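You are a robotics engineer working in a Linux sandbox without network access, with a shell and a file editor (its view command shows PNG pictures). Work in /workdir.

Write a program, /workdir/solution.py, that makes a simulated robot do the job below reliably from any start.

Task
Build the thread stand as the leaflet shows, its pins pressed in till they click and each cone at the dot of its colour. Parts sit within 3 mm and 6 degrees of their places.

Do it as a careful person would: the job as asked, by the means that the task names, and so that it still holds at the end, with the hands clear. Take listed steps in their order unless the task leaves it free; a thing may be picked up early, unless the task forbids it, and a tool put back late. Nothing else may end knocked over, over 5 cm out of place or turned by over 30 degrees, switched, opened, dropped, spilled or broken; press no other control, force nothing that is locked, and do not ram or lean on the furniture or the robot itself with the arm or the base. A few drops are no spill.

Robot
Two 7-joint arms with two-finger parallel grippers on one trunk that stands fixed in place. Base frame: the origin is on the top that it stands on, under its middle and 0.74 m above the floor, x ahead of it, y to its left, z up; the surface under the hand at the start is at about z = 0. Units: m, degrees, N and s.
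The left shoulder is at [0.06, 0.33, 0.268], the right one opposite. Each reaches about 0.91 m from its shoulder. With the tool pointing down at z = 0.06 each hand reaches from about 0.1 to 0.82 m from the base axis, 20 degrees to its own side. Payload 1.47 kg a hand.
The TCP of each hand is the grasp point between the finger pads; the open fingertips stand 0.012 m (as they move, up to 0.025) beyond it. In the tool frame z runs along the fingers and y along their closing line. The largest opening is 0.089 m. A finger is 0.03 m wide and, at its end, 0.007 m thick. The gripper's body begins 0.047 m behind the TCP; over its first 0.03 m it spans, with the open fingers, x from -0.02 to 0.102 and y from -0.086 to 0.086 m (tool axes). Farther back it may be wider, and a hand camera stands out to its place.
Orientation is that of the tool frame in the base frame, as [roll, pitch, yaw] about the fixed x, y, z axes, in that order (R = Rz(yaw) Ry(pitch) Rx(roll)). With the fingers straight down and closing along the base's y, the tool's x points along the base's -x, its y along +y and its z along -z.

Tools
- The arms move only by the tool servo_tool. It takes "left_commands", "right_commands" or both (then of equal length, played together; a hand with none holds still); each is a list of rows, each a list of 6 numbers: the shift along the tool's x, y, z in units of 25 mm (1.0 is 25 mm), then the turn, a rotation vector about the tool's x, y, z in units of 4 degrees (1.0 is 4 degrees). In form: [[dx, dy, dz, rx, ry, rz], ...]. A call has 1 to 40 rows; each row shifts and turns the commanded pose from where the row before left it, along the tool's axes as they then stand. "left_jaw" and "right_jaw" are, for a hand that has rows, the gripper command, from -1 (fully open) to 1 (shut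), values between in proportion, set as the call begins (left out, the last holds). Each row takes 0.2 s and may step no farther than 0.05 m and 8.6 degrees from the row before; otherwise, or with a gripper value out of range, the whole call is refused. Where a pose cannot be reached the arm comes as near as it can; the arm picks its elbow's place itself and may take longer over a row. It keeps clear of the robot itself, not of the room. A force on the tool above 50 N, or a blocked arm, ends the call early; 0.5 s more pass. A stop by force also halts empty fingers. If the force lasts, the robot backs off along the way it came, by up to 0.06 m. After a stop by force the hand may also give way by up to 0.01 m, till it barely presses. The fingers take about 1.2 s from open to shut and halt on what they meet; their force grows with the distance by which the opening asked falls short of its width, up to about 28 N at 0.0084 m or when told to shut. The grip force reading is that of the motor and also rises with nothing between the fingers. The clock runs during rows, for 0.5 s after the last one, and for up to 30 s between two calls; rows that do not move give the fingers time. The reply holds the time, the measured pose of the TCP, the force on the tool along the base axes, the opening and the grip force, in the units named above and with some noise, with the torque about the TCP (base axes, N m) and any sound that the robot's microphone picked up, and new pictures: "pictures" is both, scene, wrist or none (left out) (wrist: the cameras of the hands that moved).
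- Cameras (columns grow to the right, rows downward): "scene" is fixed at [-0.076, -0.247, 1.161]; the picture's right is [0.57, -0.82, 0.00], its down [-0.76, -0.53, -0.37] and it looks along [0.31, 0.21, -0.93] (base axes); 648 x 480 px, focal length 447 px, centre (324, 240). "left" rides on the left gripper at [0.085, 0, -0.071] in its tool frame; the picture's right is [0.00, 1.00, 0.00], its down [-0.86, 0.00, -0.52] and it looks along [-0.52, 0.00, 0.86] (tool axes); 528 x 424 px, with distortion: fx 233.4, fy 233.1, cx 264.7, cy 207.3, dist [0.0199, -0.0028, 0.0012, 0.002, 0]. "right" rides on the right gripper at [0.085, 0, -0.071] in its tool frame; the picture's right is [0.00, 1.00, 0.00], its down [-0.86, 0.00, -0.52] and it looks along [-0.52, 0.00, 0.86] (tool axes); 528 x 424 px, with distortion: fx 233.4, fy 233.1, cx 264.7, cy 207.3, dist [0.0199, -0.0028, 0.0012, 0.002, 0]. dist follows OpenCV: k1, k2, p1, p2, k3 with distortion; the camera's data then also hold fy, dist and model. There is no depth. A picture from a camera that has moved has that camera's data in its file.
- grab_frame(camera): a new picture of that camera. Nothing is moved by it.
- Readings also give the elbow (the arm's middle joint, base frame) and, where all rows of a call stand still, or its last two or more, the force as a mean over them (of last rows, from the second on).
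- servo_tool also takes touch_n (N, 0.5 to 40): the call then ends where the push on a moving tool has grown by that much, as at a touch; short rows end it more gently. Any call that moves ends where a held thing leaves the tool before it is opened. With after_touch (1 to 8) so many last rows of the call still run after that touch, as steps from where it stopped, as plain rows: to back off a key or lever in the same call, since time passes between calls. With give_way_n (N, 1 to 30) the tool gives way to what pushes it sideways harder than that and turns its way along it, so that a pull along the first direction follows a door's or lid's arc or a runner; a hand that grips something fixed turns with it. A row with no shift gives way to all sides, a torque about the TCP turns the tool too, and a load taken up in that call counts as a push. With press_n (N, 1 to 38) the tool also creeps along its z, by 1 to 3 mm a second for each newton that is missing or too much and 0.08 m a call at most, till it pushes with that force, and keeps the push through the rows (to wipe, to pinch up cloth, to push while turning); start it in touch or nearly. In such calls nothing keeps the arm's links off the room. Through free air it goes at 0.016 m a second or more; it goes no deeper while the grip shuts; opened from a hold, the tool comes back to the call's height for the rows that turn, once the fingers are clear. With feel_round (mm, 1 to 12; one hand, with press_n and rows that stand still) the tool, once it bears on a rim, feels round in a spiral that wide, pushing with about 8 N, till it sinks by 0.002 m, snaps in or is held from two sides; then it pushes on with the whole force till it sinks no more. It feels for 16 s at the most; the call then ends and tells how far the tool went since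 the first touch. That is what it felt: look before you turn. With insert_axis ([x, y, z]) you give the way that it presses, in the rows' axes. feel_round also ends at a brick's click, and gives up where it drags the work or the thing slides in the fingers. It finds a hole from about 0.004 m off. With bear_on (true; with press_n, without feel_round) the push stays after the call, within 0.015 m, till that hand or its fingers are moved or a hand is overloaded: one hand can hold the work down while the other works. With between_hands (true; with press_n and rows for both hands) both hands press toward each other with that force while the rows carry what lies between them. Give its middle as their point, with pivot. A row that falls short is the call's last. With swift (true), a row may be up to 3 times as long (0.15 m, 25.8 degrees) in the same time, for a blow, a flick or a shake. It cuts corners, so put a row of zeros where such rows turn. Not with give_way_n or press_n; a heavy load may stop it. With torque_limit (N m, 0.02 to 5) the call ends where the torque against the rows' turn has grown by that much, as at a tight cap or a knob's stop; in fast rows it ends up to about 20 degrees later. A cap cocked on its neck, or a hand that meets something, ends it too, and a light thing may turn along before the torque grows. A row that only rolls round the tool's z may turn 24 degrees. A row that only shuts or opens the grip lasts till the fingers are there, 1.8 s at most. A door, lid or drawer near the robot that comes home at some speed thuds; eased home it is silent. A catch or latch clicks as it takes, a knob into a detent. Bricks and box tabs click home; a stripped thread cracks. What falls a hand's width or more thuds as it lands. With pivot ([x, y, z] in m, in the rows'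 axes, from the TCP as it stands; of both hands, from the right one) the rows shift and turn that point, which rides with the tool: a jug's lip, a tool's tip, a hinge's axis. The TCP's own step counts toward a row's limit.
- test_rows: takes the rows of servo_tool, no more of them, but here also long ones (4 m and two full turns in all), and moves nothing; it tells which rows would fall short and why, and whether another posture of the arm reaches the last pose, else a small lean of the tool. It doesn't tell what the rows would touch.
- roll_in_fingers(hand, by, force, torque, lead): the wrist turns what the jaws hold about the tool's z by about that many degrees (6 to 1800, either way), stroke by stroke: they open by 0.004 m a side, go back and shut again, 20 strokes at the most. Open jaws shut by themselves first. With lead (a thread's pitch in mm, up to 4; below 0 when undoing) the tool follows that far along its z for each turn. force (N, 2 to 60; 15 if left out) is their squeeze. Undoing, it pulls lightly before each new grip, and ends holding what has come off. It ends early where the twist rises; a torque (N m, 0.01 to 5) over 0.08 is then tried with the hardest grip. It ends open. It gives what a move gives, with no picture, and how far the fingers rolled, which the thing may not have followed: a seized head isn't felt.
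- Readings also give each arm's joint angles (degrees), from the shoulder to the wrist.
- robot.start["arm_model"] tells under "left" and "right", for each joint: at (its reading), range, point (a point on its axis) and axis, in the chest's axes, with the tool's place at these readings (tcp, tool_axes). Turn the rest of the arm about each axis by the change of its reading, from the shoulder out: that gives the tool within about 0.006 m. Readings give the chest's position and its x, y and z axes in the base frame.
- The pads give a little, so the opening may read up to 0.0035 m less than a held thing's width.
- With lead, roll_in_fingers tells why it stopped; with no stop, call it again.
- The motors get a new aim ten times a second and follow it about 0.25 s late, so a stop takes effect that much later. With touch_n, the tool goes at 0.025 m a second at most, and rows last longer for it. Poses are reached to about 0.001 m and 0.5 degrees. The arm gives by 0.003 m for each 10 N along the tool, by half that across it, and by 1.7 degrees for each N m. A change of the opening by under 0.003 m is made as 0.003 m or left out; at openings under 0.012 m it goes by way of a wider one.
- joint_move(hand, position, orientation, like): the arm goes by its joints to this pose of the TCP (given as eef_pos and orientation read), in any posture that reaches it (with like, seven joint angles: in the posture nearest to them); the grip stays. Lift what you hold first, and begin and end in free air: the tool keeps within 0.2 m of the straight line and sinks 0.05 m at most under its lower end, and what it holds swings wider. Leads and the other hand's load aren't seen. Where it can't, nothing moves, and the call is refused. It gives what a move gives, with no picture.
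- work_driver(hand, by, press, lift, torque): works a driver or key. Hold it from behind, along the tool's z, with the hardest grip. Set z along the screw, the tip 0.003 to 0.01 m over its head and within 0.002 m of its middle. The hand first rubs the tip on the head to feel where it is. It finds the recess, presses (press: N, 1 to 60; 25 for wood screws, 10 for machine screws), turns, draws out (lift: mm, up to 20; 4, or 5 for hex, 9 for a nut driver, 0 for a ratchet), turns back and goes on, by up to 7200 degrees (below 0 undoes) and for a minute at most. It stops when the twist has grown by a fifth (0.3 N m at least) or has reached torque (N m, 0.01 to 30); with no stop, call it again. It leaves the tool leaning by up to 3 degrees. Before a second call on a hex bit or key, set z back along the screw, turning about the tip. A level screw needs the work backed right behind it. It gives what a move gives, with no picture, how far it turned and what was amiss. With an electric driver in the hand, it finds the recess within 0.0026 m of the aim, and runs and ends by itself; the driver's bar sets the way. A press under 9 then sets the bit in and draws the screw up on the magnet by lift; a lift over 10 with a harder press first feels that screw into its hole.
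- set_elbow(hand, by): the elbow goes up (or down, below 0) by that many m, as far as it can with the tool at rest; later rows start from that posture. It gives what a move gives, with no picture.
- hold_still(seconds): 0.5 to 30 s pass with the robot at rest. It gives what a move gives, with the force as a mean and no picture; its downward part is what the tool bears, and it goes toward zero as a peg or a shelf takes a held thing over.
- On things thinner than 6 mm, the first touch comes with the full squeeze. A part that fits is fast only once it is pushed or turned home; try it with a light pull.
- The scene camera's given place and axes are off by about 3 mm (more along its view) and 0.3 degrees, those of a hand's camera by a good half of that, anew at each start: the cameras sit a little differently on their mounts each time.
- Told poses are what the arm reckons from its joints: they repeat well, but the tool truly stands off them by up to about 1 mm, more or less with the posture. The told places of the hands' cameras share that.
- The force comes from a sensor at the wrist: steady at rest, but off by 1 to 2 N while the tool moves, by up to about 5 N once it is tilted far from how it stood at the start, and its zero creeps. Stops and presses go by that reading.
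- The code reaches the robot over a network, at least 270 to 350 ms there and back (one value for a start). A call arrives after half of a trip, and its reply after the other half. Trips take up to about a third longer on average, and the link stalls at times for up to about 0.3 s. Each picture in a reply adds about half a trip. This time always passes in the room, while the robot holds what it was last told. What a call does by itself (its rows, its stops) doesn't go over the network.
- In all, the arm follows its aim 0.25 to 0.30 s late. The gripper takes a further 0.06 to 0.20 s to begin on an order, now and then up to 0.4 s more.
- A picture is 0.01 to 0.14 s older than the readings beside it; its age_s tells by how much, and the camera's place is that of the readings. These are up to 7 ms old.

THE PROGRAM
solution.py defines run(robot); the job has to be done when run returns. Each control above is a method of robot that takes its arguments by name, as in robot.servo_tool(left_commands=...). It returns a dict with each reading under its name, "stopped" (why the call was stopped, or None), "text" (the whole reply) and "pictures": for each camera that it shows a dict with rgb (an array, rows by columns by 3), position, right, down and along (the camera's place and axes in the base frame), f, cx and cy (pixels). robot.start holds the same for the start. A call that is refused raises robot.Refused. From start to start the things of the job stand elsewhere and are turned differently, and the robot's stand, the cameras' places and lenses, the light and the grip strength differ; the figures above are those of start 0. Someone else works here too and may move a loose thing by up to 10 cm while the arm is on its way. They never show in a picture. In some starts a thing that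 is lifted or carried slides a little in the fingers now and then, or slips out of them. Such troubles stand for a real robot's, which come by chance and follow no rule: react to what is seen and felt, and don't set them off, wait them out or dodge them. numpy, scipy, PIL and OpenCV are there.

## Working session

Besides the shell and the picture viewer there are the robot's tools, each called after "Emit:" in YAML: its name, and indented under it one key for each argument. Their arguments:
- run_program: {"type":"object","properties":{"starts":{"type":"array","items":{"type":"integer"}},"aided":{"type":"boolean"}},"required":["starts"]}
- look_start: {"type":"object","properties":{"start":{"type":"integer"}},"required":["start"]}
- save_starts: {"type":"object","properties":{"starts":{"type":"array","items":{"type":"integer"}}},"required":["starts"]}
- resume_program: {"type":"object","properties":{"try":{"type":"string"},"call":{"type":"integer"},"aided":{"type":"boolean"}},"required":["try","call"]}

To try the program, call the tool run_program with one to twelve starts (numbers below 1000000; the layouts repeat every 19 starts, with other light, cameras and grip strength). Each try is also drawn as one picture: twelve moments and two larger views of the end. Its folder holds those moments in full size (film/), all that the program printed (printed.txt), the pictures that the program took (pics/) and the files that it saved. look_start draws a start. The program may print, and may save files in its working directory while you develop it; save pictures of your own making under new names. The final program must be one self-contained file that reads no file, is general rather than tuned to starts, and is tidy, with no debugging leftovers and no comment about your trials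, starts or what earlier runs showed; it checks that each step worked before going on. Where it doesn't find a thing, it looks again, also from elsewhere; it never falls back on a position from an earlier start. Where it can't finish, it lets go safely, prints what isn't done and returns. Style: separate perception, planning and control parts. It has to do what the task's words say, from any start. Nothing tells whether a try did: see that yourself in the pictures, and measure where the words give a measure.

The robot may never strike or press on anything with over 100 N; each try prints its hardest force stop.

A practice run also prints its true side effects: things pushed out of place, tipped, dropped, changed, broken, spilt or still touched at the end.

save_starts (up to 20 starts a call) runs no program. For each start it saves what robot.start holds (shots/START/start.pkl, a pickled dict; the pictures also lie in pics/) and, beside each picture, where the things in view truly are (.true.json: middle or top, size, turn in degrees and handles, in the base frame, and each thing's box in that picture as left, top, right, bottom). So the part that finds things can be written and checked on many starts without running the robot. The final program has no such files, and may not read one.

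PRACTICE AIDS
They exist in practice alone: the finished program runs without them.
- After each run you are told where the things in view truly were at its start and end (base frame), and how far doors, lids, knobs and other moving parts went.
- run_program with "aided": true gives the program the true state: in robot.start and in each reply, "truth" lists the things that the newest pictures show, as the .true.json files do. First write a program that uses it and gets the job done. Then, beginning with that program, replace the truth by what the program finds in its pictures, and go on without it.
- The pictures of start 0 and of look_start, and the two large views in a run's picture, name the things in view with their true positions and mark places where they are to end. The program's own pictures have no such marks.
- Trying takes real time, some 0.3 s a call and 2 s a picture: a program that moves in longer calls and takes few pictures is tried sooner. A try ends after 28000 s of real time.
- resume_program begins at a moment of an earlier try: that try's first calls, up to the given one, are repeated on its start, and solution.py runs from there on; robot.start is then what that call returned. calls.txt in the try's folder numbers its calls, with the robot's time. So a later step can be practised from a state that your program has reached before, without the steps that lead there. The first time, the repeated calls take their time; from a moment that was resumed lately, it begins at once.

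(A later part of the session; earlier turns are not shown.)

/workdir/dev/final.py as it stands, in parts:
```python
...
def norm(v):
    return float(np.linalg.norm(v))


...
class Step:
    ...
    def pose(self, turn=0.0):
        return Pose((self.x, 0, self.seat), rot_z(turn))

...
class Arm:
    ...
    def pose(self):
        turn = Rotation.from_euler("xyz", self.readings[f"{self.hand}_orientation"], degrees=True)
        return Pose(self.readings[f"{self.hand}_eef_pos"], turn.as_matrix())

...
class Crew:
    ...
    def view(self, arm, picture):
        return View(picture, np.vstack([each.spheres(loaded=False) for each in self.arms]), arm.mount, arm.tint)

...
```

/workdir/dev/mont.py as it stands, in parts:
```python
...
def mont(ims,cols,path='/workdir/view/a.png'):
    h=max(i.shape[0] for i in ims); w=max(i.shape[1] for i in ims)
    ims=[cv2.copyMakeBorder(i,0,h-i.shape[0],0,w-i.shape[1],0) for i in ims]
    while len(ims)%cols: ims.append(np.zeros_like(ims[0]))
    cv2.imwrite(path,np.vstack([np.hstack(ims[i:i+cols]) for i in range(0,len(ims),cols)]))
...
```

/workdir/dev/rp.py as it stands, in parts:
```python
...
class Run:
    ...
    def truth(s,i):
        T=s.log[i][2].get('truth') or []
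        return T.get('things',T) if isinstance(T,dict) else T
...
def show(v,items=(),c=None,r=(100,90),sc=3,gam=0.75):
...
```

```bash
cd /workdir/runs; for s in 39 41 42 43 44 46 47 48 49 50 51 55; do echo "== $s"; grep -v '^   ' 013_start$s/trace.txt | grep -v ': done' | uniq -c | cut -c1-140; done; echo; cat 013_start51/trace.txt | cut -c1-150 | head -90
```

```text
== 39
      1 cone 3: the cone has slipped out of the right hand
      1 The thread stand is built.
== 41
      2 felt pad 1: the left arm has come to a posture that does not serve
      4 felt pad 2: the left arm has come to a posture that does not serve
      8 felt pad 4: the left arm has come to a posture that does not serve
      1 Giving up: 8 attempts at the felt pad 4 have failed. Not done: felt pad 4, cone holder 1, cone holder 2, cone holder 3, cone holder 
== 42
      1 spool pin 4: the spool pin has slipped out of the left hand
      7 spool pin 4: neither hand can get at the spool pin
      1 Giving up: 8 attempts at the spool pin 4 have failed. Not done: spool pin 4, felt pad 1, felt pad 2, felt pad 3, felt pad 4, cone ho
== 43
      2 felt pad 1: the left arm has come to a posture that does not serve
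      1 felt pad 1: the felt pad has slipped out of the left hand
      2 felt pad 2: the left arm has come to a posture that does not serve
      2 felt pad 3: the left arm has come to a posture that does not serve
      8 felt pad 4: the left arm has come to a posture that does not serve
      1 Giving up: 8 attempts at the felt pad 4 have failed. Not done: felt pad 4, cone holder 1, cone holder 2, cone holder 3, cone holder 
== 44
      3 spool pin 2: the pin does not click
      1 spool pin 2: the spool pin has slipped out of the left hand
      2 spool pin 2: it does not go in
      2 spool pin 3: neither hand can get at the spool pin
      8 spool pin 4: neither hand can get at the spool pin
      1 Giving up: 8 attempts at the spool pin 4 have failed. Not done: spool pin 4, felt pad 1, felt pad 2, felt pad 3, felt pad 4, cone ho
== 46
      2 felt pad 2: neither hand can get at the felt pad
      2 felt pad 3: neither hand can get at the felt pad
      8 felt pad 4: neither hand can get at the felt pad
      1 Giving up: 8 attempts at the felt pad 4 have failed. Not done: felt pad 4, cone holder 1, cone holder 2, cone holder 3, cone holder 
== 47
      3 spool pin 1: the left arm finds no way
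      2 felt pad 2: neither hand can get at the felt pad
      2 felt pad 3: neither hand can get at the felt pad
      8 felt pad 4: neither hand can get at the felt pad
      1 Giving up: 8 attempts at the felt pad 4 have failed. Not done: felt pad 4, cone holder 1, cone holder 2, cone holder 3, cone holder 
== 48
      1 mast: it does not go in
      7 mast: it does not go all the way down
      1 Giving up: 8 attempts at the mast have failed. Not done: mast, guide.
== 49
      8 felt pad 3: the left arm finds no way
      1 Giving up: 8 attempts at the felt pad 3 have failed. Not done: felt pad 3, felt pad 4, cone holder 1, cone holder 2, cone holder 3, 
== 50
      8 cone 1: the right hand did not get where it should (out of reach)
      1 Giving up: 8 attempts at the cone 1 have failed. Not done: cone 1, cone 2, cone 3, cone 4, mast, guide.
== 51
      1 felt pad 1: a felt pad is not where it was
      1 cone holder 2: a cone holder is not where it was
      1 The thread stand is built.
== 55
      1 spool pin 1: the spool pin has slipped out of the left hand
      1 spool pin 1: neither hand can get at the spool pin
      2 spool pin 2: neither hand can get at the spool pin
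      2 spool pin 3: neither hand can get at the spool pin
      8 spool pin 4: neither hand can get at the spool pin
      1 Giving up: 8 attempts at the spool pin 4 have failed. Not done: spool pin 4, felt pad 1, felt pad 2, felt pad 3, felt pad 4, cone ho

   . #0 spot_fixture pin board [360.9 164.6   0. ]
   . #0 spot_fixture cone board [ 360.9 -502.8    0. ]
   . #0 spot_fixture base [ 312.3 -169.4    0. ]
   . #12 fit_mount 4 views [-0.2 -0.4  1.3] [-1.8  3.4  1. ] s0.91 base [ 316.5 -170.7    0.3]
   . #25 fit_mount 4 views [-1.5  1.   4.1] [-0.7  0.6  0.1] s0.97 base [ 315.6 -170.5    0.6]
   . #32 adjust_board pin board/st [365.2 164.8  -0.6] s0.85/251 d [ 4.3  0.2 -0.6]
   . #32 spot felt pad/st [245.7 220.   13.6] s0.92/85; felt pad/st [333.4 220.   12.9] s0.91/121; felt pad/st [245.2 110.   13.6] s0.91/123; felt pad
   . #32 spot cone holder/st [421.8 351.2  20.5] s0.85/128; cone holder/st [420.3 130.6  29.2] s0.82/152; cone holder/st [420.   63.5  29. ] s0.82/153
   . #38 adjust_board cone board/st [ 364.5 -505.3   -0.5] s0.79/169 d [ 3.6 -2.4 -0.5]
   . #38 spot cone/st [ 348.5 -416.6   64.1] s0.86/197; cone/st [ 324.4 -520.4   64.5] s0.86/233; cone/st [ 226.5 -401.6   64.3] s0.84/200; cone/st [ 
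   . #38 spot guide/st [ 364.4 -606.1   23.1] s0.86/187
   . #41 sight spool pin/in [500.2  63.9  57.4] s0.79/37 d [ 0.3 -0.1 -0.1]
   . #42 sight spool pin/in [500.1  63.9  57.1] s0.75/74 d [-0.1  0.1 -0.2]
   . #43 feel_to 5N left -0.2 z 0.0724 F[-0.2, -0.2, 0.1] w0.0275 click False
   . #44 close_on left w0.0088 lean 0 tilt 0 hold (0, 0, 0.052)
   . #47 look held d[-0.2  0.5 -1. ] r[-0.1 -0.8 -0. ] s0.80/12 w0.0088
   . #47 sight_base [0.6 0.7 0.5] s0.87/129
   . #48 look held d[-3.6  0.5  1.5] r[-0.   1.5  0. ] s0.75/14 w0.0088
   . #48 sight_base [-0.2  0.1  0.8] s0.84/193
   . #50 feel_to 5N left 10.5 z 0.0903 F[0.0, 0.0, -0.2] w0.0088 click False
   . #51 feel_round the left tool went since the first touch: [0.0, 0.0003, -0.0046] | heard: snap | stopped in row 3 (left hand): it sank and bears a
   . #54 sight_base [0.2 0.1 0.8] s0.86/205
   . #54 verify spool pin/st [316.6 -35.7  64.1] s0.82/74 d [-0.4  0.3 -2.1]
spool pin 1: done
   . #56 sight spool pin/in [499.8 130.9  57.4] s0.78/36 d [-0.3 -0.1 -0.1]
   . #57 sight spool pin/in [499.9 130.7  57.2] s0.76/72 d [ 0.1 -0.2 -0.2]
   . #58 feel_to 5N left 0.5 z 0.0732 F[0.0, 0.0, 0.1] w0.0269 click True
   . #59 close_on left w0.0088 lean 0 tilt 0 hold (0, 0, 0.052)
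   . #62 look held d[-0.3  0.5 -0.7] r[ 0.  -0.5  0. ] s0.77/12 w0.0088
   . #62 sight_base [0.  0.3 0.2] s0.88/159
   . #63 look held d[-1.2  0.7  0.5] r[ 0.1  1.8 -0. ] s0.79/14 w0.0088
   . #63 sight_base [-0.   0.   0.7] s0.83/237
   . #65 feel_to 5N left 10.5 z 0.0905 F[0.1, 0.0, -0.3] w0.0088 click False
   . #66 feel_round the left tool went since the first touch: [0.0007, -0.0001, -0.0077] | stopped in row 3 (left hand): it sank and bears again, or i
   . #67 feel_to 14N left 23.1 z 0.0809 F[0.2, -0.3, 0.3] w0.0088 click True
   . #70 sight_base [0.1 0.3 0.6] s0.84/235
   . #70 verify spool pin/st [ 316.7 -116.    62.6] s0.74/72 d [-0.4 -0.1 -3.5]
spool pin 2: done
   . #72 sight spool pin/in [499.9 197.7  57.5] s0.82/36 d [-0.4 -0.3 -0. ]
   . #73 sight spool pin/in [499.8 197.7  57.2] s0.78/72 d [-0.   0.1 -0.2]
   . #74 feel_to 5N left -0.3 z 0.0724 F[0.0, 0.0, -0.3] w0.0269 click True
   . #75 close_on left w0.0088 lean 0 tilt 0 hold (0, 0, 0.052)
   . #78 look held d[-1.9  0.9  0.4] r[-0.1  0.4  0. ] s0.77/14 w0.0088
   . #78 sight_base [-0.   0.  -0.4] s0.89/151
   . #79 look held d[-0.9  0.1  0.2] r[-0.   0.3  0. ] s0.77/14 w0.0088
   . #79 sight_base [-0.   0.1  0.2] s0.82/272
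   . #81 feel_to 5N left 11.6 z 0.0907 F[0.0, 0.4, -0.6] w0.0088 click False
   . #82 feel_round the left tool went since the first touch: [-0.0001, -0.0001, -0.0057] | stopped in row 3 (left hand): it sank and bears again, or 
   . #83 feel_to 14N left 24.0 z 0.0840 F[1.5, -1.7, -0.8] w0.0088 click False
   . #84 feel_to 26N left 19.2 z 0.0782 F[-0.3, 0.2, -3.3] w0.0088 click True
   . #87 sight_base [-0.1  0.3  0.2] s0.82/230
   . #87 verify spool pin/st [ 316.9 -226.2   63.9] s0.78/72 d [-0.1 -0.5 -1.9]
spool pin 3: done
   . #90 sight spool pin/in [499.9 264.3  57.5] s0.80/36 d [-0.5 -0.7  0. ]
   . #91 sight spool pin/in [499.9 264.1  57.4] s0.80/72 d [-0.  -0.2 -0.2]
   . #92 feel_to 5N left -0.3 z 0.0726 F[0.2, -0.3, -0.1] w0.0269 click True
   . #93 close_on left w0.0088 lean 0 tilt 0 hold (0, 0, 0.052)
   . #96 look held d[ 0.5  0.2 -0.5] r[-0.5 -1.1 -0. ] s0.78/13 w0.0088 TRUE d[ 0.6 -0.4 -0.4] tilt 0
   . #96 sight_base [-0.4  0.5 -0.1] s0.84/120
   . #97 look held d[ 0.6 -0.3 -1.4] r[-0.8 -0.2 -0. ] s0.67/13 w0.0088 TRUE d[ 0.  -0.4 -0.6] tilt 0
   . #97 sight_base [0.2 0.1 0.3] s0.74/164
   . #99 feel_to 5N left 12.6 z 0.0917 F[-0.2, 0.0, -0.4] w0.0088 click False
   . #100 feel_round the left tool went since the first touch: [-0.0008, 0.0004, -0.0054] | stopped in row 3 (left hand): it sank and bears again, or 
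   . #101 feel_to 14N left 20.5 z 0.0806 F[0.2, -0.9, -5.5] w0.0088 click True
   . #104 sight_base [-0.3 -0.6 -0.4] s0.78/184
   . #104 verify spool pin/st [ 315.8 -306.4   64.8] s0.79/72 d [-1.2 -1.2 -0.4]
spool pin 4: done
   . #106 sight felt pad/st [332.  110.3  13.2] s0.15/40 d [-1.3  0.5 -0. ]
felt pad 1: a felt pad is not where it was
   . #110 spot felt pad/st [245.3 219.1  13.4] s0.95/39; felt pad/st [245.1 109.7  13.7] s0.94/82; felt pad/st [333.1 219.   13.8] s0.92/75; felt pad/
   . #112 sight felt pad/st [323.6 120.5  13.3] s0.97/42 d [-0.   0.6  0. ]
   . #113 sight felt pad/st [323.7 120.3  13.6] s0.91/84 d [ 0.1 -0.2  0.3]
   . #114 feel_to 5N left -0.3 z 0.0331 F[-0.3, 0.0, 0.0] w0.0716 click True
   . #115 close_on left w0.05 lean 0 tilt 0 hold (0, 0, 0.004)
   . #118 look held d[-5.8  0.4  6.4] r[-0.1 -4.5 -0. ] s0.69/34 w0.05 TRUE d[-0.6 -0.3 -0. ] tilt 0
   . #118 sight_base [ 0.4 -1.   0.2] s0.88/103
   . #119 look held d[-6.   0.3  6.6] r[-0.1 -4.6 -0. ] s0.70/34 w0.05 TRUE d[-0.3  0.1  0.5] tilt 0
   . #119 sight_base [ 0.  -0.   0.5] s0.87/185
   . #121 feel_to 5N left -0.2 z 0.0696 F[0.1, 0.0, -0.4] w0.05 click False
   . #124 sight_base [0.1 0.1 0.7] s0.86/244
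   . #124 verify felt pad/st [316.1 -36.5  20.8] s0.86/71 d [-0.7 -0.5 -0.9]
felt pad 1: done
   . #126 sight felt pad/st [244.8 109.8  13.6] s0.96/41 d [-0.3  0.  -0.1]
   . #127 sight felt pad/st [244.8 109.6  13.8] s0.91/83 d [-0.  -0.2  0.2]
   . #128 feel_to 5N left 0.4 z 0.0335 F[0.1, 0.2, -0.1] w0.0716 click False
   . #129 close_on left w0.0504 lean 0 tilt 0 hold (0, 0, 0.004)
   . #133 look held d[-5.8  0.3  6.7] r[ 0.  -4.2  0. ] s0.69/33 w0.05 TRUE d[-0.4 -1.   1.2] tilt 0
   . #133 sight_base [-0.1  0.1 -0.5] s0.90/81
   . #134 look held d[-6.   0.2  6.8] r[ 0.1 -4.3  0. ] s0.74/33 w0.05 TRUE d[-0.5 -1.   0.6] tilt 0
   . #134 sight_base [-0.  -0.  -0.5] s0.85/192
```

```bash
cd /workdir/runs; for s in 39 42 43 55; do echo "== $s"; grep -B4 -A5 'slipped' 013_start$s/trace.txt | cut -c1-190; done; echo == 44; grep -A42 'spool pin 1: done' 013_start44/trace.txt | cut -c1-190
```

```text
== 39
   . #255 sight cone/st [ 229.9 -366.6   64.9] s0.85/82 d [-0.5  0.5  0.5]
   . #256 sight cone/st [ 229.8 -366.5   65.1] s0.81/164 d [-0.1  0.1  0.1]
   . #257 feel_to 5N left 0.2 z 0.1043 F[-0.3, 0.0, 0.5] w0.0597 click False
   . #258 close_on right w0.0429 lean 0 tilt 0 hold (0, 0, 0.082)
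cone 3: the cone has slipped out of the right hand
   . #266 spot cone/st [ 387.1 -390.9   64.2] s0.81/115; cone/st [ 228.6 -364.5   64.3] s0.78/162
   . #268 sight cone/st [ 228.8 -364.9   64.8] s0.82/82 d [ 0.2 -0.4  0.5]
   . #269 sight cone/st [ 228.6 -365.    65.2] s0.77/164 d [-0.2 -0.1  0.4]
   . #270 feel_to 5N left -0.4 z 0.1038 F[-0.4, 0.1, 0.5] w0.0597 click False
   . #271 close_on right w0.0416 lean 0 tilt 0 hold (0, 0, 0.082)
== 42
   . #96 feel_to 5N left -0.7 z 0.0722 F[-0.5, -0.1, -0.2] w0.0267 click True
   . #97 close_on left w0.0089 lean 0 tilt 0 hold (0, 0, 0.052)
   . #101 look held d[ 1.4 -1.6  1.2] r[-0.2  2.3  0. ] s0.29/25 w0.0089
   . #101 sight_base [-0.2  0.  -2. ] s0.90/84
spool pin 4: the spool pin has slipped out of the left hand
   . #122 spot spool pin/ly [625.7 -25.    3.8] s0.58/73
spool pin 4: neither hand can get at the spool pin
spool pin 4: neither hand can get at the spool pin
spool pin 4: neither hand can get at the spool pin
spool pin 4: neither hand can get at the spool pin
== 43
   . #107 sight felt pad/st [332.7 211.3  13.9] s0.95/42 d [-0.1  0.2 -0.1]
   . #108 sight felt pad/st [332.8 211.1  13.6] s0.91/84 d [ 0.1 -0.2 -0.3]
   . #109 feel_to 5N left 0.2 z 0.0328 F[0.1, 0.1, -0.2] w0.0712 click True
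   . #110 close_on left w0.0499 lean 0 tilt 0 hold (0, 0, 0.004)
felt pad 1: the felt pad has slipped out of the left hand
   . #113 feel_to 30N left -0.2 z 0.1637 F[0.2, 0.0, -0.4] w0.072 click True
   . #117 spot felt pad/st [245.  211.3  13.6] s0.95/71; felt pad/st [245.6 321.2  14.1] s0.91/81; felt pad/st [333.5 320.9  13.7] s0.89/81; felt pad/st [333.5 211.5  13.3] s0.84/75
   . #119 sight felt pad/st [333.3 211.6  13.2] s0.94/42 d [-0.2  0.2 -0. ]
   . #120 sight felt pad/st [333.4 211.4  13.5] s0.89/84 d [ 0.1 -0.2  0.3]
   . #121 feel_to 5N left -0.1 z 0.0332 F[0.1, 0.0, 0.1] w0.0716 click True
== 55
   . #39 sight spool pin/in [499.4  63.4  57.4] s0.81/37 d [ 0.2 -0.9 -0.1]
   . #40 sight spool pin/in [499.2  63.4  57.2] s0.80/74 d [-0.2 -0.  -0.2]
   . #41 feel_to 5N left 0.7 z 0.0734 F[0.0, 0.0, 0.1] w0.0274 click False
   . #42 close_on left w0.0087 lean 0 tilt 0 hold (0, 0, 0.052)
spool pin 1: the spool pin has slipped out of the left hand
   . #51 spot spool pin/in [498.7 131.4  57.5] s1.00/0; spool pin/in [498.3 198.4  57.5] s1.00/0; spool pin/in [497.8 265.4  57.5] s1.00/0; spool pin/ly [326.6  25.8   4.9] s0.74/38
spool pin 1: neither hand can get at the spool pin
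   . #56 sight spool pin/in [498.6 130.8  57.4] s0.82/37 d [-0.1 -0.5 -0.1]
   . #57 sight spool pin/in [498.5 130.6  57.2] s0.78/74 d [-0.1 -0.2 -0.2]
   . #58 feel_to 5N left -0.6 z 0.0721 F[0.3, -0.1, -0.2] w0.027 click False
== 44
spool pin 1: done
   . #54 sight spool pin/in [499.5 180.6  57.5] s0.73/36 d [-1.2 -0.7  0. ]
   . #55 sight spool pin/in [499.4 180.6  57.3] s0.73/72 d [-0.  -0.  -0.2]
   . #56 feel_to 5N left 0.1 z 0.0729 F[-0.1, -0.1, 0.4] w0.0267 click True
   . #57 close_on left w0.0088 lean 0 tilt 0 hold (0, 0, 0.052)
   . #60 look held d[-0.9 -0.3  0.3] r[-0.1 -0.2 -0. ] s0.82/12 w0.0088
   . #60 sight_base [ 0.5 -0.6 -1.3] s0.89/119
   . #61 look held d[-1.5 -1.2  0.7] r[-0.1  0.4  0. ] s0.79/11 w0.0088
   . #61 sight_base [-0.5  0.2 -1.5] s0.78/189
   . #63 feel_to 5N left 9.4 z 0.0872 F[-0.2, -0.7, -3.5] w0.0088 click False
   . #64 feel_to 14N left 21.6 z 0.0838 F[-0.5, 0.5, 0.0] w0.0088 click False
   . #65 feel_to 26N left 12.2 z 0.0710 F[-3.3, 3.9, 18.1] w0.0088 click False
   . #66 feel_to 38N left 23.4 z 0.0694 F[-0.7, 2.1, 1.7] w0.0088 click False
spool pin 2: the pin does not click
   . #67 feel_to 30N left -0.8 z 0.2111 F[0.1, -0.1, -0.8] w0.0088 click False
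   . #69 look held d[ 2.4 -0.6 -1.8] r[-0.6 -1.9 -0. ] s0.72/17 w0.0088
   . #69 sight_base [ 1.2  1.1 -1.2] s0.91/121
   . #70 look held d[ 0.1 -0.5  0.3] r[ 0.1 -0.5  0. ] s0.77/14 w0.0088
   . #70 sight_base [-0.2  0.1 -1.1] s0.84/188
   . #72 feel_to 5N left 0.2 z 0.0784 F[-0.2, -0.1, -0.3] w0.0088 click False
   . #73 feel_to 14N left 13.9 z 0.0671 F[0.0, 0.0, 0.1] w0.0088 click False
   . #74 feel_to 26N left 24.2 z 0.0663 F[-0.2, 0.0, -0.1] w0.0088 click False
   . #75 feel_to 38N left 24.0 z 0.0653 F[0.1, -0.4, -0.3] w0.0088 click False
spool pin 2: the pin does not click
   . #76 feel_to 30N left 0.2 z 0.2101 F[0.1, -0.1, -0.6] w0.0088 click False
   . #78 look held d[ 3.   0.1 -0.5] r[ 0.7 -0.   0. ] s0.83/14 w0.0088
   . #78 sight_base [ 0.2 -0.  -1.2] s0.90/117
   . #79 look held d[-0.4 -0.   1.2] r[ 0.1  2.7 -0. ] s0.73/15 w0.0088
   . #79 sight_base [-0.2 -0.1 -1.1] s0.81/189
   . #81 feel_to 5N left 0.3 z 0.0785 F[-0.5, -0.2, -0.2] w0.0088 click False
   . #82 feel_to 14N left 12.2 z 0.0654 F[-0.1, 0.3, 0.5] w0.0088 click False
   . #83 feel_to 26N left 25.0 z 0.0654 F[-0.4, 1.1, 1.0] w0.0088 click False
   . #84 feel_to 38N left 23.9 z 0.0643 F[-0.2, 0.0, -0.9] w0.0088 click False
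spool pin 2: the pin does not click
   . #91 spot spool pin/in [500.7 248.3  57.5] s1.00/0; spool pin/in [500.8 315.3  57.5] s1.00/0
   . #95 spot spool pin/in [500.7 248.3  57.5] s1.00/0; spool pin/in [500.8 315.3  57.5] s1.00/0; spool pin/ly [ 371.3 -316.7    4.5] s0.69/68
   . #97 sight spool pin/in [499.4 247.3  57.6] s0.67/36 d [-1.3 -1.1  0.1]
   . #98 sight spool pin/in [499.3 247.3  57.5] s0.70/72 d [-0.1  0.  -0.1]
   . #99 feel_to 5N left 0.1 z 0.0731 F[0.3, 0.0, -0.2] w0.0267 click False
   . #100 close_on left w0.0088 lean 0 tilt 0 hold (0, 0, 0.052)
spool pin 2: the spool pin has slipped out of the left hand
   . #104 sight spool pin/in [499.3 314.2  57.4] s0.70/36 d [-1.5 -1.1 -0.1]
   . #105 sight spool pin/in [499.2 314.1  57.2] s0.71/72 d [-0.  -0.2 -0.2]
```

```bash
cd /workdir/dev; ./py <<'E'
import re,glob
# in-hand truth offsets per kind (aided runs): slides
for f in sorted(glob.glob('/workdir/runs/013_*/trace.txt')):
    out=[]
    kind=None
    for l in open(f):
        m=re.search(r'sight (spool pin|felt pad|cone holder|cone|mast|guide)/',l)
        if m: kind=m.group(1)
        m=re.search(r'#(\d+) look held d\[([^\]]*)\] r\[([^\]]*)\] s(\S+) w(\S+) TRUE d\[([^\]]*)\] tilt (\S+)',l)
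        if m:
            t=np.array(m.group(6).split(),float)
            if np.abs(t).max()>2.2 or float(m.group(7))>1: out.append(f'   {kind} #{m.group(1)} d[{m.group(2)}] r[{m.group(3)}] s{m.group(4)} w{m.group(5)} TRUE {t} tilt {m.group(7)}')
    print(f.split('/')[-2]); print('\n'.join(out[:14]))
E
```

```text
013_start39
   cone #281 d[0.  0.  1.6] r[-0.6 -0.5 -0. ] s0.63/71 w0.0413 TRUE [-0.3 -0.1  1.2] tilt 2
   cone #282 d[ 0.7  0.  -1. ] r[-1.  -0.5 -0. ] s0.55/72 w0.0413 TRUE [-0.4  0.4  0.8] tilt 2
013_start41

013_start42

013_start43

013_start44
   spool pin #126 d[ 1.   0.2 -0.5] r[ 0.8 -1.3  0. ] s0.74/14 w0.0088 TRUE [ 0.4 -0.4 -1.3] tilt 3
   spool pin #127 d[ 1.2  0.2 -1.1] r[ 0.6 -1.5  0. ] s0.80/14 w0.0088 TRUE [ 0.1 -0.9 -1. ] tilt 3
013_start46

013_start47

013_start48
   cone #253 d[-2.7 -0.4  2.8] r[-0.9 -1.4 -0. ] s0.57/74 w0.0421 TRUE [-2.7  0.9  2.1] tilt 5
   cone #254 d[-2.5 -0.1  2.9] r[-1.  -1.5 -0. ] s0.59/75 w0.0421 TRUE [-2.5  0.7  1.8] tilt 5
   mast #326 d[-0.9 -0.2 -2.2] r[ 0.3 -1.5 -0.1] s0.84/25 w0.0082 TRUE [-0.  -0.1 -2.1] tilt 2
   mast #327 d[ 0.4 -0.  -1.5] r[ 0.1  1.5 -0.1] s0.78/28 w0.0082 TRUE [-1.  -0.3 -2.1] tilt 2
   mast #334 d[ 0.6  0.1 -1.9] r[ 0.4 -2.5 -0.1] s0.71/24 w0.0082 TRUE [-0.8  0.2 -7. ] tilt 1
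   mast #335 d[ 0.7 -0.2 -0.3] r[-0.1  1.5  0. ] s0.65/28 w0.0082 TRUE [-0.3 -0.5 -7.1] tilt 1
   mast #341 d[ 0.7  0.3 -3.9] r[ 0.3 -3.2 -0.1] s0.72/24 w0.0082 TRUE [-1.   0.3 -7.8] tilt 2
   mast #342 d[ 1.7 -0.3 -0.6] r[-0.2  1.1  0.1] s0.68/29 w0.0082 TRUE [-0.7  0.3 -8.3] tilt 2
   mast #348 d[-0.9  0.1 -3.6] r[ 0.4  1.3 -0. ] s0.53/24 w0.0082 TRUE [-1.5 -0.  -7.8] tilt 3
   mast #349 d[-1.4  0.5  0.1] r[-0.1  1.9  0. ] s0.72/21 w0.0082 TRUE [-2.   0.  -8.6] tilt 3
   mast #355 d[ 0.1 -0.1  0.2] r[0.3 0.5 0.1] s0.53/28 w0.0082 TRUE [-1.7 -0.2 -8.3] tilt 3
   mast #356 d[ 0.2 -0.4 -0.1] r[-0.5  1.5  0. ] s0.63/27 w0.0082 TRUE [-1.8 -0.1 -8.3] tilt 3
   mast #362 d[ 1.1 -0.1  0.3] r[ 0.1  3.1 -0. ] s0.50/28 w0.0082 TRUE [-2.5  0.3 -8.7] tilt 4
   mast #363 d[ 1.2  0.2 -0.5] r[-0.1  1.1 -0.2] s0.67/27 w0.0082 TRUE [-2.1 -0.1 -9.2] tilt 4
013_start49

013_start50

013_start51

013_start55
```

```bash
cd /workdir/dev; ./py <<'E'
def dump(name,a,b,hand):
    R=Run(name); print('==',name)
    for i in range(a,b):
        n,k,r=R.log[i]
        if isinstance(r,str): print(i,n,'REFUSED'); continue
        extra=[l for l in r['text'].splitlines() if l.startswith(('heard','stopped'))]
        print(i,n[:5],r['time'],r[hand+'_eef_pos'],'w',r[hand+'_opening'],'g',r[hand+'_grip_force'],'F',r[hand+'_force'],[e[:100] for e in extra])
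dump('013_start42',97,105,'left'); dump('013_start55',42,47,'left'); dump('013_start43',110,113,'left'); dump('013_start39',258,262,'right'); dump('013_start44',100,103,'left'); dump('013_start44',62,69,'left');dump('013_start44',84,88,'left')
E
```

```text
== 013_start42
97 servo 206.7 [0.5007, 0.5649, 0.0725] w 0.0089 g 21.1 F [-0.4, -0.1, -0.1] []
98 servo 209.2 [0.4999, 0.5647, 0.2152] w 0.0089 g 21.1 F [-0.7, -0.5, -0.7] []
99 joint 210.9 [0.5003, 0.5645, 0.215] w 0.0089 g 20.8 F [-0.7, -0.4, -0.7] []
100 joint 213.9 [0.4079, 0.0431, 0.2085] w 0.0089 g 21.3 F [-0.3, -0.3, -0.6] []
101 servo 216.1 [0.4071, 0.042, 0.2086] w 0.0089 g 0.1 F [-0.3, -0.1, -0.2] ['heard: thud']
102 servo 217.2 [0.407, 0.0422, 0.2052] w 0.0 g 17.2 F [-0.5, -0.4, 0.2] ['stopped in row 1 (left hand): the held thing left the tool; the commanded pose is now the measured o']
103 servo 219.2 [0.4068, 0.0425, 0.2048] w 0.0267 g 0.0 F [-0.5, -0.3, 0.0] []
104 joint 220.8 [0.458, 0.0142, 0.1966] w 0.0267 g 0.0 F [-0.2, -0.3, 0.1] []
== 013_start55
42 servo 96.7 [0.4995, 0.0632, 0.0735] w 0.0087 g 23.7 F [0.1, -0.2, 0.1] []
43 servo 99.1 [0.4992, 0.0633, 0.2158] w 0.0087 g 24.3 F [0.5, 0.0, -0.5] []
44 joint 101.3 [0.1849, -0.1579, 0.2097] w 0.0 g 18.0 F [0.1, 0.0, -0.1] ['heard: thud', 'stopped (left hand): the held thing left the tool; the commanded pose is now the measured one']
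45 servo 103.1 [0.1856, -0.1585, 0.2098] w 0.027 g 0.1 F [0.2, 0.0, 0.0] []
46 joint 105.5 [0.3181, 0.0129, 0.3971] w 0.027 g 0.1 F [0.2, 0.0, -0.2] []
== 013_start43
110 servo 243.9 [0.333, 0.2114, 0.0327] w 0.0499 g 5.4 F [0.3, 0.0, 0.3] ['stopped in row 3 (left hand): the held thing left the tool; the commanded pose is now the measured o']
111 servo 244.9 [0.3326, 0.212, 0.056] w 0.0488 g 0.2 F [0.0, -0.4, -0.2] ['stopped in row 2 (left hand): the held thing left the tool; the commanded pose is now the measured o']
112 servo 246.7 [0.3325, 0.2118, 0.0558] w 0.0716 g 0.0 F [-0.2, -0.1, -0.1] []
== 013_start39
258 servo 569.4 [0.2297, -0.3667, 0.104] w 0.0429 g 26.7 F [0.1, 0.1, 0.6] []
259 servo 571.3 [0.2296, -0.3669, 0.2024] w 0.0124 g 1.4 F [-0.3, -0.1, 0.0] ['stopped in row 6 (right hand): the held thing left the tool; the commanded pose is now the measured ']
260 servo 573.5 [0.2296, -0.3669, 0.2024] w 0.0597 g 0.0 F [-0.2, 0.0, 0.4] []
261 joint 575.5 [0.2906, -0.3622, 0.2489] w 0.0597 g 0.1 F [-1.0, -0.4, -0.2] []
== 013_start44
100 servo 240.0 [0.4991, 0.2469, 0.0732] w 0.0088 g 28.3 F [0.6, 0.1, -0.3] []
101 servo 242.5 [0.4996, 0.2468, 0.2151] w 0.0 g 22.6 F [0.1, -0.2, -0.4] ['stopped in row 8 (left hand): the held thing left the tool; the commanded pose is now the measured o']
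102 servo 244.4 [0.4996, 0.2468, 0.2152] w 0.0267 g 0.1 F [0.0, -0.1, -0.1] []
== 013_start44
62 servo 145.9 [0.262, -0.1751, 0.0973] w 0.0088 g 27.9 F [-0.1, -0.4, -0.6] []
63 servo 147.8 [0.2616, -0.1761, 0.0872] w 0.0088 g 28.1 F [-0.2, -0.7, -3.5] ['stopped in row 5 (left hand): the force on the tool changed by as much as was asked; the commanded p']
64 servo 150.2 [0.2619, -0.1791, 0.0838] w 0.0088 g 28.6 F [-0.5, 0.5, 0.0] ['stopped in row 7 (left hand): the force on the tool changed by as much as was asked; the commanded p']
65 servo 152.9 [0.2618, -0.1833, 0.071] w 0.0088 g 27.7 F [-3.3, 3.9, 18.1] []
66 servo 155.2 [0.2618, -0.1853, 0.0694] w 0.0088 g 28.4 F [-0.7, 2.1, 1.7] ['stopped in row 8 (left hand): the force on the tool passed its limit at 56 N (the readings are from ']
67 servo 162.0 [0.2617, -0.1849, 0.2111] w 0.0088 g 28.4 F [0.1, -0.1, -0.8] []
68 joint 163.2 [0.2618, -0.176, 0.2093] w 0.0088 g 27.3 F [0.0, -0.5, -0.4] []
== 013_start44
84 servo 201.4 [0.2608, -0.1759, 0.0643] w 0.0088 g 27.2 F [-0.2, 0.0, -0.9] ['stopped in row 9 (left hand): the force on the tool changed by as much as was asked; the commanded p']
85 servo 206.9 [0.2603, -0.1754, 0.1793] w 0.0 g 22.4 F [-0.3, -0.2, -0.4] ['heard: thud', 'stopped in row 24 (left hand): the held thing left the tool; the commanded pose is now the measured ']
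86 servo 209.2 [0.2602, -0.1753, 0.1791] w 0.0267 g 0.0 F [0.1, -0.1, -0.3] []
87 joint 212.3 [0.4204, 0.3293, 0.3881] w 0.0267 g 0.1 F [0.1, -0.2, -0.1] []
```

```bash
cd /workdir/runs; sed -n '/cone 4: done/,$p' 013_start48/trace.txt | head -24 | cut -c1-230; grep -n 'verify' 013_start48/trace.txt | cut -c1-120; grep -B12 -A3 'felt pad 2: done' 013_start48/trace.txt | cut -c1-160
```

```text
cone 4: done
   . #313 sight mast/in [ 437.3 -340.3  108.8] s0.85/40 d [ 1.1  0.1 -0.2]
   . #314 sight mast/in [ 436.5 -340.3  108.7] s0.86/80 d [-0.8 -0.  -0.2]
   . #315 feel_to 5N left -0.0 z 0.1786 F[-0.1, 0.5, -0.3] w0.0265 click False
   . #316 close_on right w0.0082 lean 0 tilt 0 hold (0, 0, 0.158)
   . #319 look held d[-1.2  0.1 -0.4] r[ 0.3 -1.  -0.1] s0.85/25 w0.0082 TRUE d[-0.2  0.6 -0.1] tilt 1
   . #319 sight_base [ 0.4  0.7 -0.2] s0.92/124
   . #320 look held d[ 3.9  0.  -2.4] r[-0.   0.6 -0. ] s0.67/28 w0.0082 TRUE d[-0.3 -0.  -1. ] tilt 1
   . #320 sight_base [-0.2 -0.4  0.2] s0.89/247
   . #322 feel_to 5N left 31.1 z 0.2164 F[-0.2, 0.5, 0.0] w0.0082 click False
   . #323 feel_round the right tool went since the first touch: [0.0051, -0.0021, -0.0016]
mast: it does not go in
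   . #324 feel_to 30N left 4.9 z 0.3111 F[-0.1, 0.9, -0.9] w0.0082 click False
   . #326 look held d[-0.9 -0.2 -2.2] r[ 0.3 -1.5 -0.1] s0.84/25 w0.0082 TRUE d[-0.  -0.1 -2.1] tilt 2
   . #326 sight_base [ 0.2  0.3 -0.1] s0.92/123
   . #327 look held d[ 0.4 -0.  -1.5] r[ 0.1  1.5 -0.1] s0.78/28 w0.0082 TRUE d[-1.  -0.3 -2.1] tilt 2
   . #327 sight_base [-0.1 -0.2  0.4] s0.91/246
   . #329 feel_to 5N left 29.1 z 0.2146 F[0.0, 0.7, 0.6] w0.0082 click False
   . #330 feel_round the right tool went since the first touch: [0.0008, -0.0049, -0.0017]
   . #331 feel_to 12N left 26.7 z 0.2122 F[0.4, 0.8, -1.1] w0.0082 click False
mast: it does not go all the way down
   . #332 feel_to 30N left 0.3 z 0.3157 F[0.0, 0.5, -1.0] w0.0082 click False
   . #334 look held d[ 0.6  0.1 -1.9] r[ 0.4 -2.5 -0.1] s0.71/24 w0.0082 TRUE d[-0.8  0.2 -7. ] tilt 1
   . #334 sight_base [ 0.   0.1 -0.1] s0.93/123
24:   . #51 verify spool pin/st [373.7  42.4  63.4] s0.88/74 d [-0.3 -1.6 -1.8]
37:   . #66 verify spool pin/st [304.4   1.5  64.3] s0.88/72 d [ 0.  -2.8 -1. ]
51:   . #82 verify spool pin/st [207.5 -52.8  62.3] s0.81/72 d [-1.6 -2.5 -2.5]
64:   . #97 verify spool pin/st [139.1 -90.7  63.8] s0.87/72 d [-0.4 -0.9  0.2]
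76:   . #111 verify felt pad/st [374.4  43.9  20.7] s0.86/71 d [ 0.5 -0.4 -0.5]
88:   . #135 verify felt pad/st [305.1   4.3  20.7] s0.07/67 d [ 0.6 -0.2 -0.2]
100:   . #159 verify felt pad/st [208.8 -49.3  20.4] s0.91/70 d [0.  1.  0.6]
112:   . #173 verify felt pad/st [140.2 -89.8  20.4] s0.85/70 d [ 0.6 -0.1  1.1]
124:   . #187 verify cone holder/st [375.1  43.7  50.3] s0.66/80 d [ 1.5 -0.3  1.7]
136:   . #201 verify cone holder/st [305.3   3.3  47.7] s0.56/80 d [ 1.2 -0.8 -0.5]
148:   . #215 verify cone holder/st [210.  -52.6  50.2] s0.43/84 d [ 0.7 -2.4  1.7]
161:   . #233 verify cone holder/st [137.5 -91.   52.8] s0.55/82 d [-1.7 -1.2  3.9]
173:   . #259 verify cone/st [374.   43.5  81.9] s0.80/164 d [ 0.2 -0.4  3.1]
185:   . #273 verify cone/st [305.6   4.   76. ] s0.51/148 d [ 1.3 -0.5 -3.9]
197:   . #297 verify cone/st [207.7 -50.3  82. ] s0.79/166 d [-1.3 -0.2  1.9]
209:   . #311 verify cone/st [137.8 -89.9  82. ] s0.79/164 d [-1.5  0.   1.5]
felt pad 1: done
   . #118 sight felt pad/st [194.6 258.3  13.3] s0.91/40 d [-0.5 -0.7 -0.2]
   . #119 sight felt pad/st [194.5 258.5  13. ] s0.85/82 d [-0.1  0.2 -0.3]
   . #120 feel_to 5N left 0.6 z 0.0331 F[0.3, 0.2, 0.1] w0.0722 click False
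   . #121 close_on left w0.0491 lean 0 tilt 0 hold (0, 0, 0.004)
   . #129 look held d[-1.7 -1.  -2.5] r[ 0.   1.9 -0. ] s0.17/31 w0.0491
   . #129 sight_base [ 0.3  0.1 -0.2] s0.88/132
   . #130 look held d[ 0.9 -0.2  1.4] r[-0.  -0.3  0. ] s0.03/32 w0.0491
   . #130 sight_base [-0.1  0.  -0. ] s0.87/267
   . #132 feel_to 5N left -1.1 z 0.0678 F[0.3, 0.3, 0.1] w0.0491 click False
   . #135 sight_base [ 0.   0.2 -0.1] s0.85/273
   . #135 verify felt pad/st [305.1   4.3  20.7] s0.07/67 d [ 0.6 -0.2 -0.2]
felt pad 2: done
   . #142 sight felt pad/st [194.9 368.5  13. ] s0.93/42 d [-0.2 -0.4 -0. ]
   . #143 sight felt pad/st [194.7 368.6  13.1] s0.84/84 d [-0.2  0.1  0.1]
   . #144 feel_to 5N left -0.6 z 0.0326 F[0.4, 0.2, 0.2] w0.0722 click False
```

```bash
cd /workdir/dev; ./py <<'E'
for d in sorted(glob.glob('/workdir/runs/013_*')):
    R=Run(os.path.basename(d)); out=[]
    for n,h in re.findall(r'#(\d+) close_on (\w+) \S+ lean \S+ tilt \S+ hold \(0, 0, 0.004\)',R.text):
        n=int(n); s=''
        for i in (n,n+1,n+3):
            r=R.log[i][2]
            if isinstance(r,str): continue
            s+=f"{r[h+'_opening']*1e3:.1f}/{r[h+'_grip_force']:.1f}{'!' if r['stopped'] else ''} "
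        out.append(f"z{R.log[n][2][h+'_eef_pos'][2]*1e3:.1f} "+s)
    print(d[-2:],' | '.join(out))
R=Run('013_start48')
for i in range(120,130):
    n,k,r=R.log[i]
    if isinstance(r,str): print(i,'ref'); continue
    print(i,n,r['left_eef_pos'],r['left_orientation'],r['left_opening'],r['left_grip_force'],r['stopped'],[ (t['name'],t['centre']) for t in R.truth(i) if 'pad' in t['name']][:4] if r['pictures'] else '')
print(R.log[121][2]['text'][:900])
E
```

```text
39 z31.8 50.8/2.5 50.5/3.0 50.5/3.1  | z32.7 53.2/5.7! 50.0/2.5 50.0/2.1  | z34.0 50.5/3.6 50.5/2.9 50.5/3.1  | z33.7 50.0/2.8 50.0/2.4 50.0/2.9 
41 z33.5 50.0/1.7 49.7/2.0 49.7/1.9  | z33.3 50.0/3.0 50.0/3.4 50.0/3.0  | z33.4 50.0/3.2 50.0/3.2 50.0/2.6 
42 
43 z32.7 49.9/5.4! 48.8/0.2! 72.0/0.0  | z33.3 48.8/0.0 48.8/0.0 48.8/0.0  | z36.5 50.4/3.2 49.9/3.4 49.9/3.2  | z33.3 49.9/2.9 49.9/2.0 49.9/2.9 
44 
46 z33.7 50.8/3.6 50.5/3.6 50.5/3.8  | z33.6 50.5/2.2 50.5/2.4 50.5/2.7  | z33.4 50.5/2.6 50.5/2.4 50.5/2.6 
47 z38.0 49.6/2.5 48.7/0.0 48.7/0.1  | z34.1 49.6/2.7 49.6/2.0 49.6/2.9  | z34.2 49.6/2.3 49.6/2.4 49.6/2.3 
48 z33.7 50.3/3.2 50.3/3.0 50.3/2.3  | z32.9 49.1/0.1 49.1/0.0 49.1/0.1  | z33.1 49.9/2.6 49.9/2.1 49.9/2.5  | z33.2 49.9/3.2 49.9/3.1 49.9/3.2 Traceback (most recent call last):
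  File "/tmp/_s.py", line 8, in <module>
    r=R.log[i][2]
      ~~~~~^^^
IndexError: list index out of range
```

```bash
cd /workdir/dev; ./py <<'E'
def f(name,a,b,near):
    R=Run(name); print(name)
    for i in range(a,b):
        n,k,r=R.log[i]
        if isinstance(r,str): print(i,'ref'); continue
        print(i,n[:5],r['time'],r['left_eef_pos'],r['left_orientation'],r['left_opening'],r['left_grip_force'],(r['stopped'] or '')[:40],[ (t['centre'],t.get('tilt')) for t in R.truth(i) if 'pad' in t['name'] and norm(np.array(t['centre'][:2])-near)<0.08])
f('013_start48',119,130,(0.2,0.25))
f('013_start43',119,126,(0.333,0.2))
R=Run('013_start48'); print(R.log[121][2]['text'][:700]); print(R.log[121][1])
E
```

```text
013_start48
119 servo 263.9 [0.1946, 0.2581, 0.0876] [180.0, -0.1, -49.9] 0.0722 0.1  [([0.194, 0.26, 0.013], 0)]
120 servo 267.4 [0.194, 0.2584, 0.0331] [180.0, -0.1, -49.9] 0.0722 0.1  [([0.247, 0.235, 0.013], 0)]
121 servo 269.5 [0.1945, 0.2576, 0.0329] [180.0, -0.1, -49.9] 0.0491 0.1  [([0.247, 0.235, 0.013], 0)]
122 servo 272.0 [0.194, 0.2584, 0.1741] [180.0, -0.1, -49.9] 0.0491 0.0  [([0.247, 0.235, 0.013], 0)]
123 joint 274.1 [0.3114, 0.0622, 0.2219] [158.8, -34.6, -16.8] 0.0491 0.0  [([0.247, 0.235, 0.013], 0)]
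124 joint 275.6 [0.367, 0.0112, 0.2679] [140.0, -36.4, 11.6] 0.0491 0.1  [([0.247, 0.235, 0.013], 0)]
125 joint 277.1 [0.4162, -0.0054, 0.2953] [129.5, -27.3, 36.7] 0.0491 0.1  [([0.247, 0.235, 0.013], 0)]
126 joint 278.7 [0.4428, 0.0004, 0.2911] [130.7, -14.4, 55.5] 0.0491 0.0  [([0.247, 0.235, 0.013], 0)]
127 joint 280.2 [0.4368, 0.0109, 0.2556] [141.3, -3.8, 72.1] 0.0491 0.1  [([0.247, 0.235, 0.013], 0)]
128 joint 282.1 [0.3043, 0.0056, 0.1725] [179.8, 0.2, 99.6] 0.0491 0.0  [([0.247, 0.235, 0.013], 0)]
129 servo 283.5 [0.3048, 0.0058, 0.1726] [179.9, 0.2, 99.6] 0.0491 0.1  [([0.247, 0.235, 0.013], 0)]
013_start43
119 servo 262.4 [0.3334, 0.2115, 0.1703] [-179.8, 0.1, 89.8] 0.0716 0.1  [([0.333, 0.21, 0.013], 0)]
120 servo 264.7 [0.3331, 0.2114, 0.088] [-179.8, 0.1, 89.8] 0.0716 0.0  [([0.333, 0.21, 0.013], 0)]
121 servo 268.0 [0.333, 0.2119, 0.0332] [-179.8, 0.0, 89.8] 0.0716 0.1  [([0.305, 0.165, 0.013], 0)]
122 servo 269.9 [0.3331, 0.2118, 0.0333] [-179.8, 0.1, 89.8] 0.0488 0.0  [([0.305, 0.165, 0.013], 0)]
123 servo 272.3 [0.3338, 0.2116, 0.175] [-179.9, 0.1, 89.8] 0.0488 0.0  [([0.305, 0.165, 0.013], 0)]
124 joint 275.0 [0.1431, -0.0705, 0.1728] [179.9, 0.1, 24.7] 0.0488 0.2  [([0.305, 0.165, 0.013], 0)]
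125 servo 277.1 [0.1406, -0.0709, 0.1727] [179.9, 0.1, 24.8] 0.0488 0.0  [([0.305, 0.165, 0.013], 0)]
time: 269.5
left_eef_pos: [0.1945, 0.2576, 0.0329]
left_orientation: [180.0, -0.1, -49.9]
left_force: [0.1, 0.3, 0.1]
left_mean force: [0.2, 0.28, 0.04]
left_wrist_torque: [-0.03, 0.03, 0.01]
left_opening: 0.0491
left_grip_force: 0.1
left_joint angles: [-16.5, -7.8, 38.9, 163.1, -167.6, -23.4, 140.9]
left_elbow: [0.07, 0.299, 0.5641]
right_eef_pos: [0.3377, -0.3786, 0.2369]
right_orientation: [179.9, -28.0, 60.0]
right_force: [-0.3, -0.5, -0.2]
right_mean force: [-0.28, -0.41, -0.06]
right_wrist_torque: [0.07, -0.05, 0.0]
right_opening: 0.0889
right_grip_force: 0.0
right_joint angles: [-13.0, -43.8, -15.5, 155.3, 18.9, 65.7, -92.0]
right_elbow: [-0.105, -0.3061, 0.5149]
left joints allow a t
{'left_commands': [[0.0, 0.0, 0.0, 0.0, 0.0, 0.0], [0.0, 0.0, 0.0, 0.0, 0.0, 0.0], [0.0, 0.0, 0.0, 0.0, 0.0, 0.0]], 'left_jaw': -0.10236220472440949}
```

```bash
cd /workdir/dev; ./py <<'E'
for d in sorted(glob.glob('/workdir/runs/013_*')):
    t=open(d+'/trace.txt').read()
    for part in re.split(r'spool pin \d: done',t)[:4]:
        m=re.search(r'feel_to 5N left \S+ z (\S+)[^\n]*\n[^\n]*close_on left w0.00(.*)',part,re.S)
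        if not m: continue
        z0=float(m.group(1)); out=[]
        bz=re.findall(r'sight_base \[\s*\S+\s+\S+\s+(\S+?)\s*\]',m.group(2))[1:2]
        for l in m.group(2).splitlines():
            a=re.search(r'feel_to (\d+)N left \S+ z (\S+) F\[([^\]]*)\] \S+ click (\w+)',l)
            if a: out.append(f"{a.group(1)}N:{(float(a.group(2))-z0)*1e3+9:.1f}{'*' if a.group(4)=='True' else ''}")
            a=re.search(r'feel_round.*?\[([^\]]*)\](.*)',l)
            if a: out.append('R'+str(np.array(eval(a.group(1)))*1e3)+('*' if 'snap' in a.group(2) else ''))
        print(d[-2:],bz,' '.join(out[:6]))
R=Run('013_start44')
mont([show(R.view(i),c=R.view(i).pose.p+0.15*R.view(i).pose.axis,r=(70,80),sc=3) for i in (60,61,69,70,78,79)],3)
E
```

```text
39 ['-0.6'] 5N:21.3 14N:16.9*
39 ['-0.2'] 5N:21.7 14N:16.9*
39 ['0.8'] 5N:23.8 14N:17.7*
39 ['-0.2'] 5N:21.8 14N:17.2*
41 ['-0.7'] 5N:20.9 14N:16.9*
41 ['-0.7'] 5N:26.5 R[-0.2  0.7 -9.6]*
41 ['-0.4'] 5N:25.3 R[ 0.1  0.2 -4.4]*
41 ['-0.5'] 5N:25.5 R[ 0.2 -1.1 -5.2]*
42 ['-0.3'] 5N:20.1 14N:16.9*
42 ['0.1'] 5N:28.0 R[ -0.2   0.  -10. ]*
42 ['-0.6'] 5N:26.8 R[-0.5  0.7 -5.7] 14N:16.8*
42 [] 
43 ['0.'] 5N:21.7 14N:17.1*
43 ['-0.1'] 5N:22.0 14N:17.0*
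43 ['-0.1'] 5N:21.1 14N:16.8*
43 ['-0.5'] 5N:23.1 14N:17.2*
44 ['-1.8'] 5N:24.6 R[-0.6  0.9 -5.8] 14N:16.4*
44 ['-1.5'] 5N:23.3 14N:19.9 26N:7.1 38N:5.5 30N:147.2 5N:14.5
44 ['-0.1'] 5N:20.2 14N:17.0*
46 ['-0.9'] 5N:20.2 14N:17.3*
46 ['-0.1'] 5N:26.3 R[ 0.   0.  -5.5]*
46 ['-0.2'] 5N:26.7 R[-0.1 -0.6 -5. ]*
46 ['0.5'] 5N:21.2 14N:16.9*
47 ['-0.3'] 5N:22.2 14N:17.2*
47 ['-0.'] 5N:23.5 14N:16.7*
47 ['-0.5'] 5N:21.0 14N:17.0*
47 ['-0.3'] 5N:21.7 14N:17.3*
48 ['0.'] 5N:20.3 14N:16.6*
48 ['-0.2'] 5N:21.2 14N:16.5*
48 ['-0.2'] 5N:26.9 R[ 0.3  0.5 -5.4] 14N:16.9*
48 ['-1.7'] 5N:21.2 14N:17.1*
49 ['-1.2'] 5N:26.0 R[ 1.3  2.6 -5.6]*
49 ['-0.8'] 5N:20.6 14N:16.9*
49 ['-1.5'] 5N:20.7 14N:16.5*
49 ['-2.2'] 5N:21.5 14N:16.5*
50 ['-0.7'] 5N:26.5 R[ 0.4  1.8 -5. ]*
50 ['-0.2'] 5N:27.2 R[-0.4 -0.3 -5.2] 14N:17.0*
50 ['-0.4'] 5N:27.5 R[ 0.  -0.2 -4.9]*
50 ['-1.9'] 5N:20.7 14N:17.0*
51 ['0.8'] 5N:26.9 R[ 0.   0.3 -4.6]*
51 ['0.7'] 5N:26.3 R[ 0.7 -0.1 -7.7] 14N:16.7*
51 ['0.2'] 5N:27.3 R[-0.1 -0.1 -5.7] 14N:20.6 26N:14.8*
51 ['0.3'] 5N:28.1 R[-0.8  0.4 -5.4] 14N:17.0*
55 ['-0.7'] 5N:7.7 5N:19.5 14N:15.9*
55 ['-0.2'] 5N:21.7 14N:17.1*
55 ['0.4'] 5N:21.0 14N:17.2*
```

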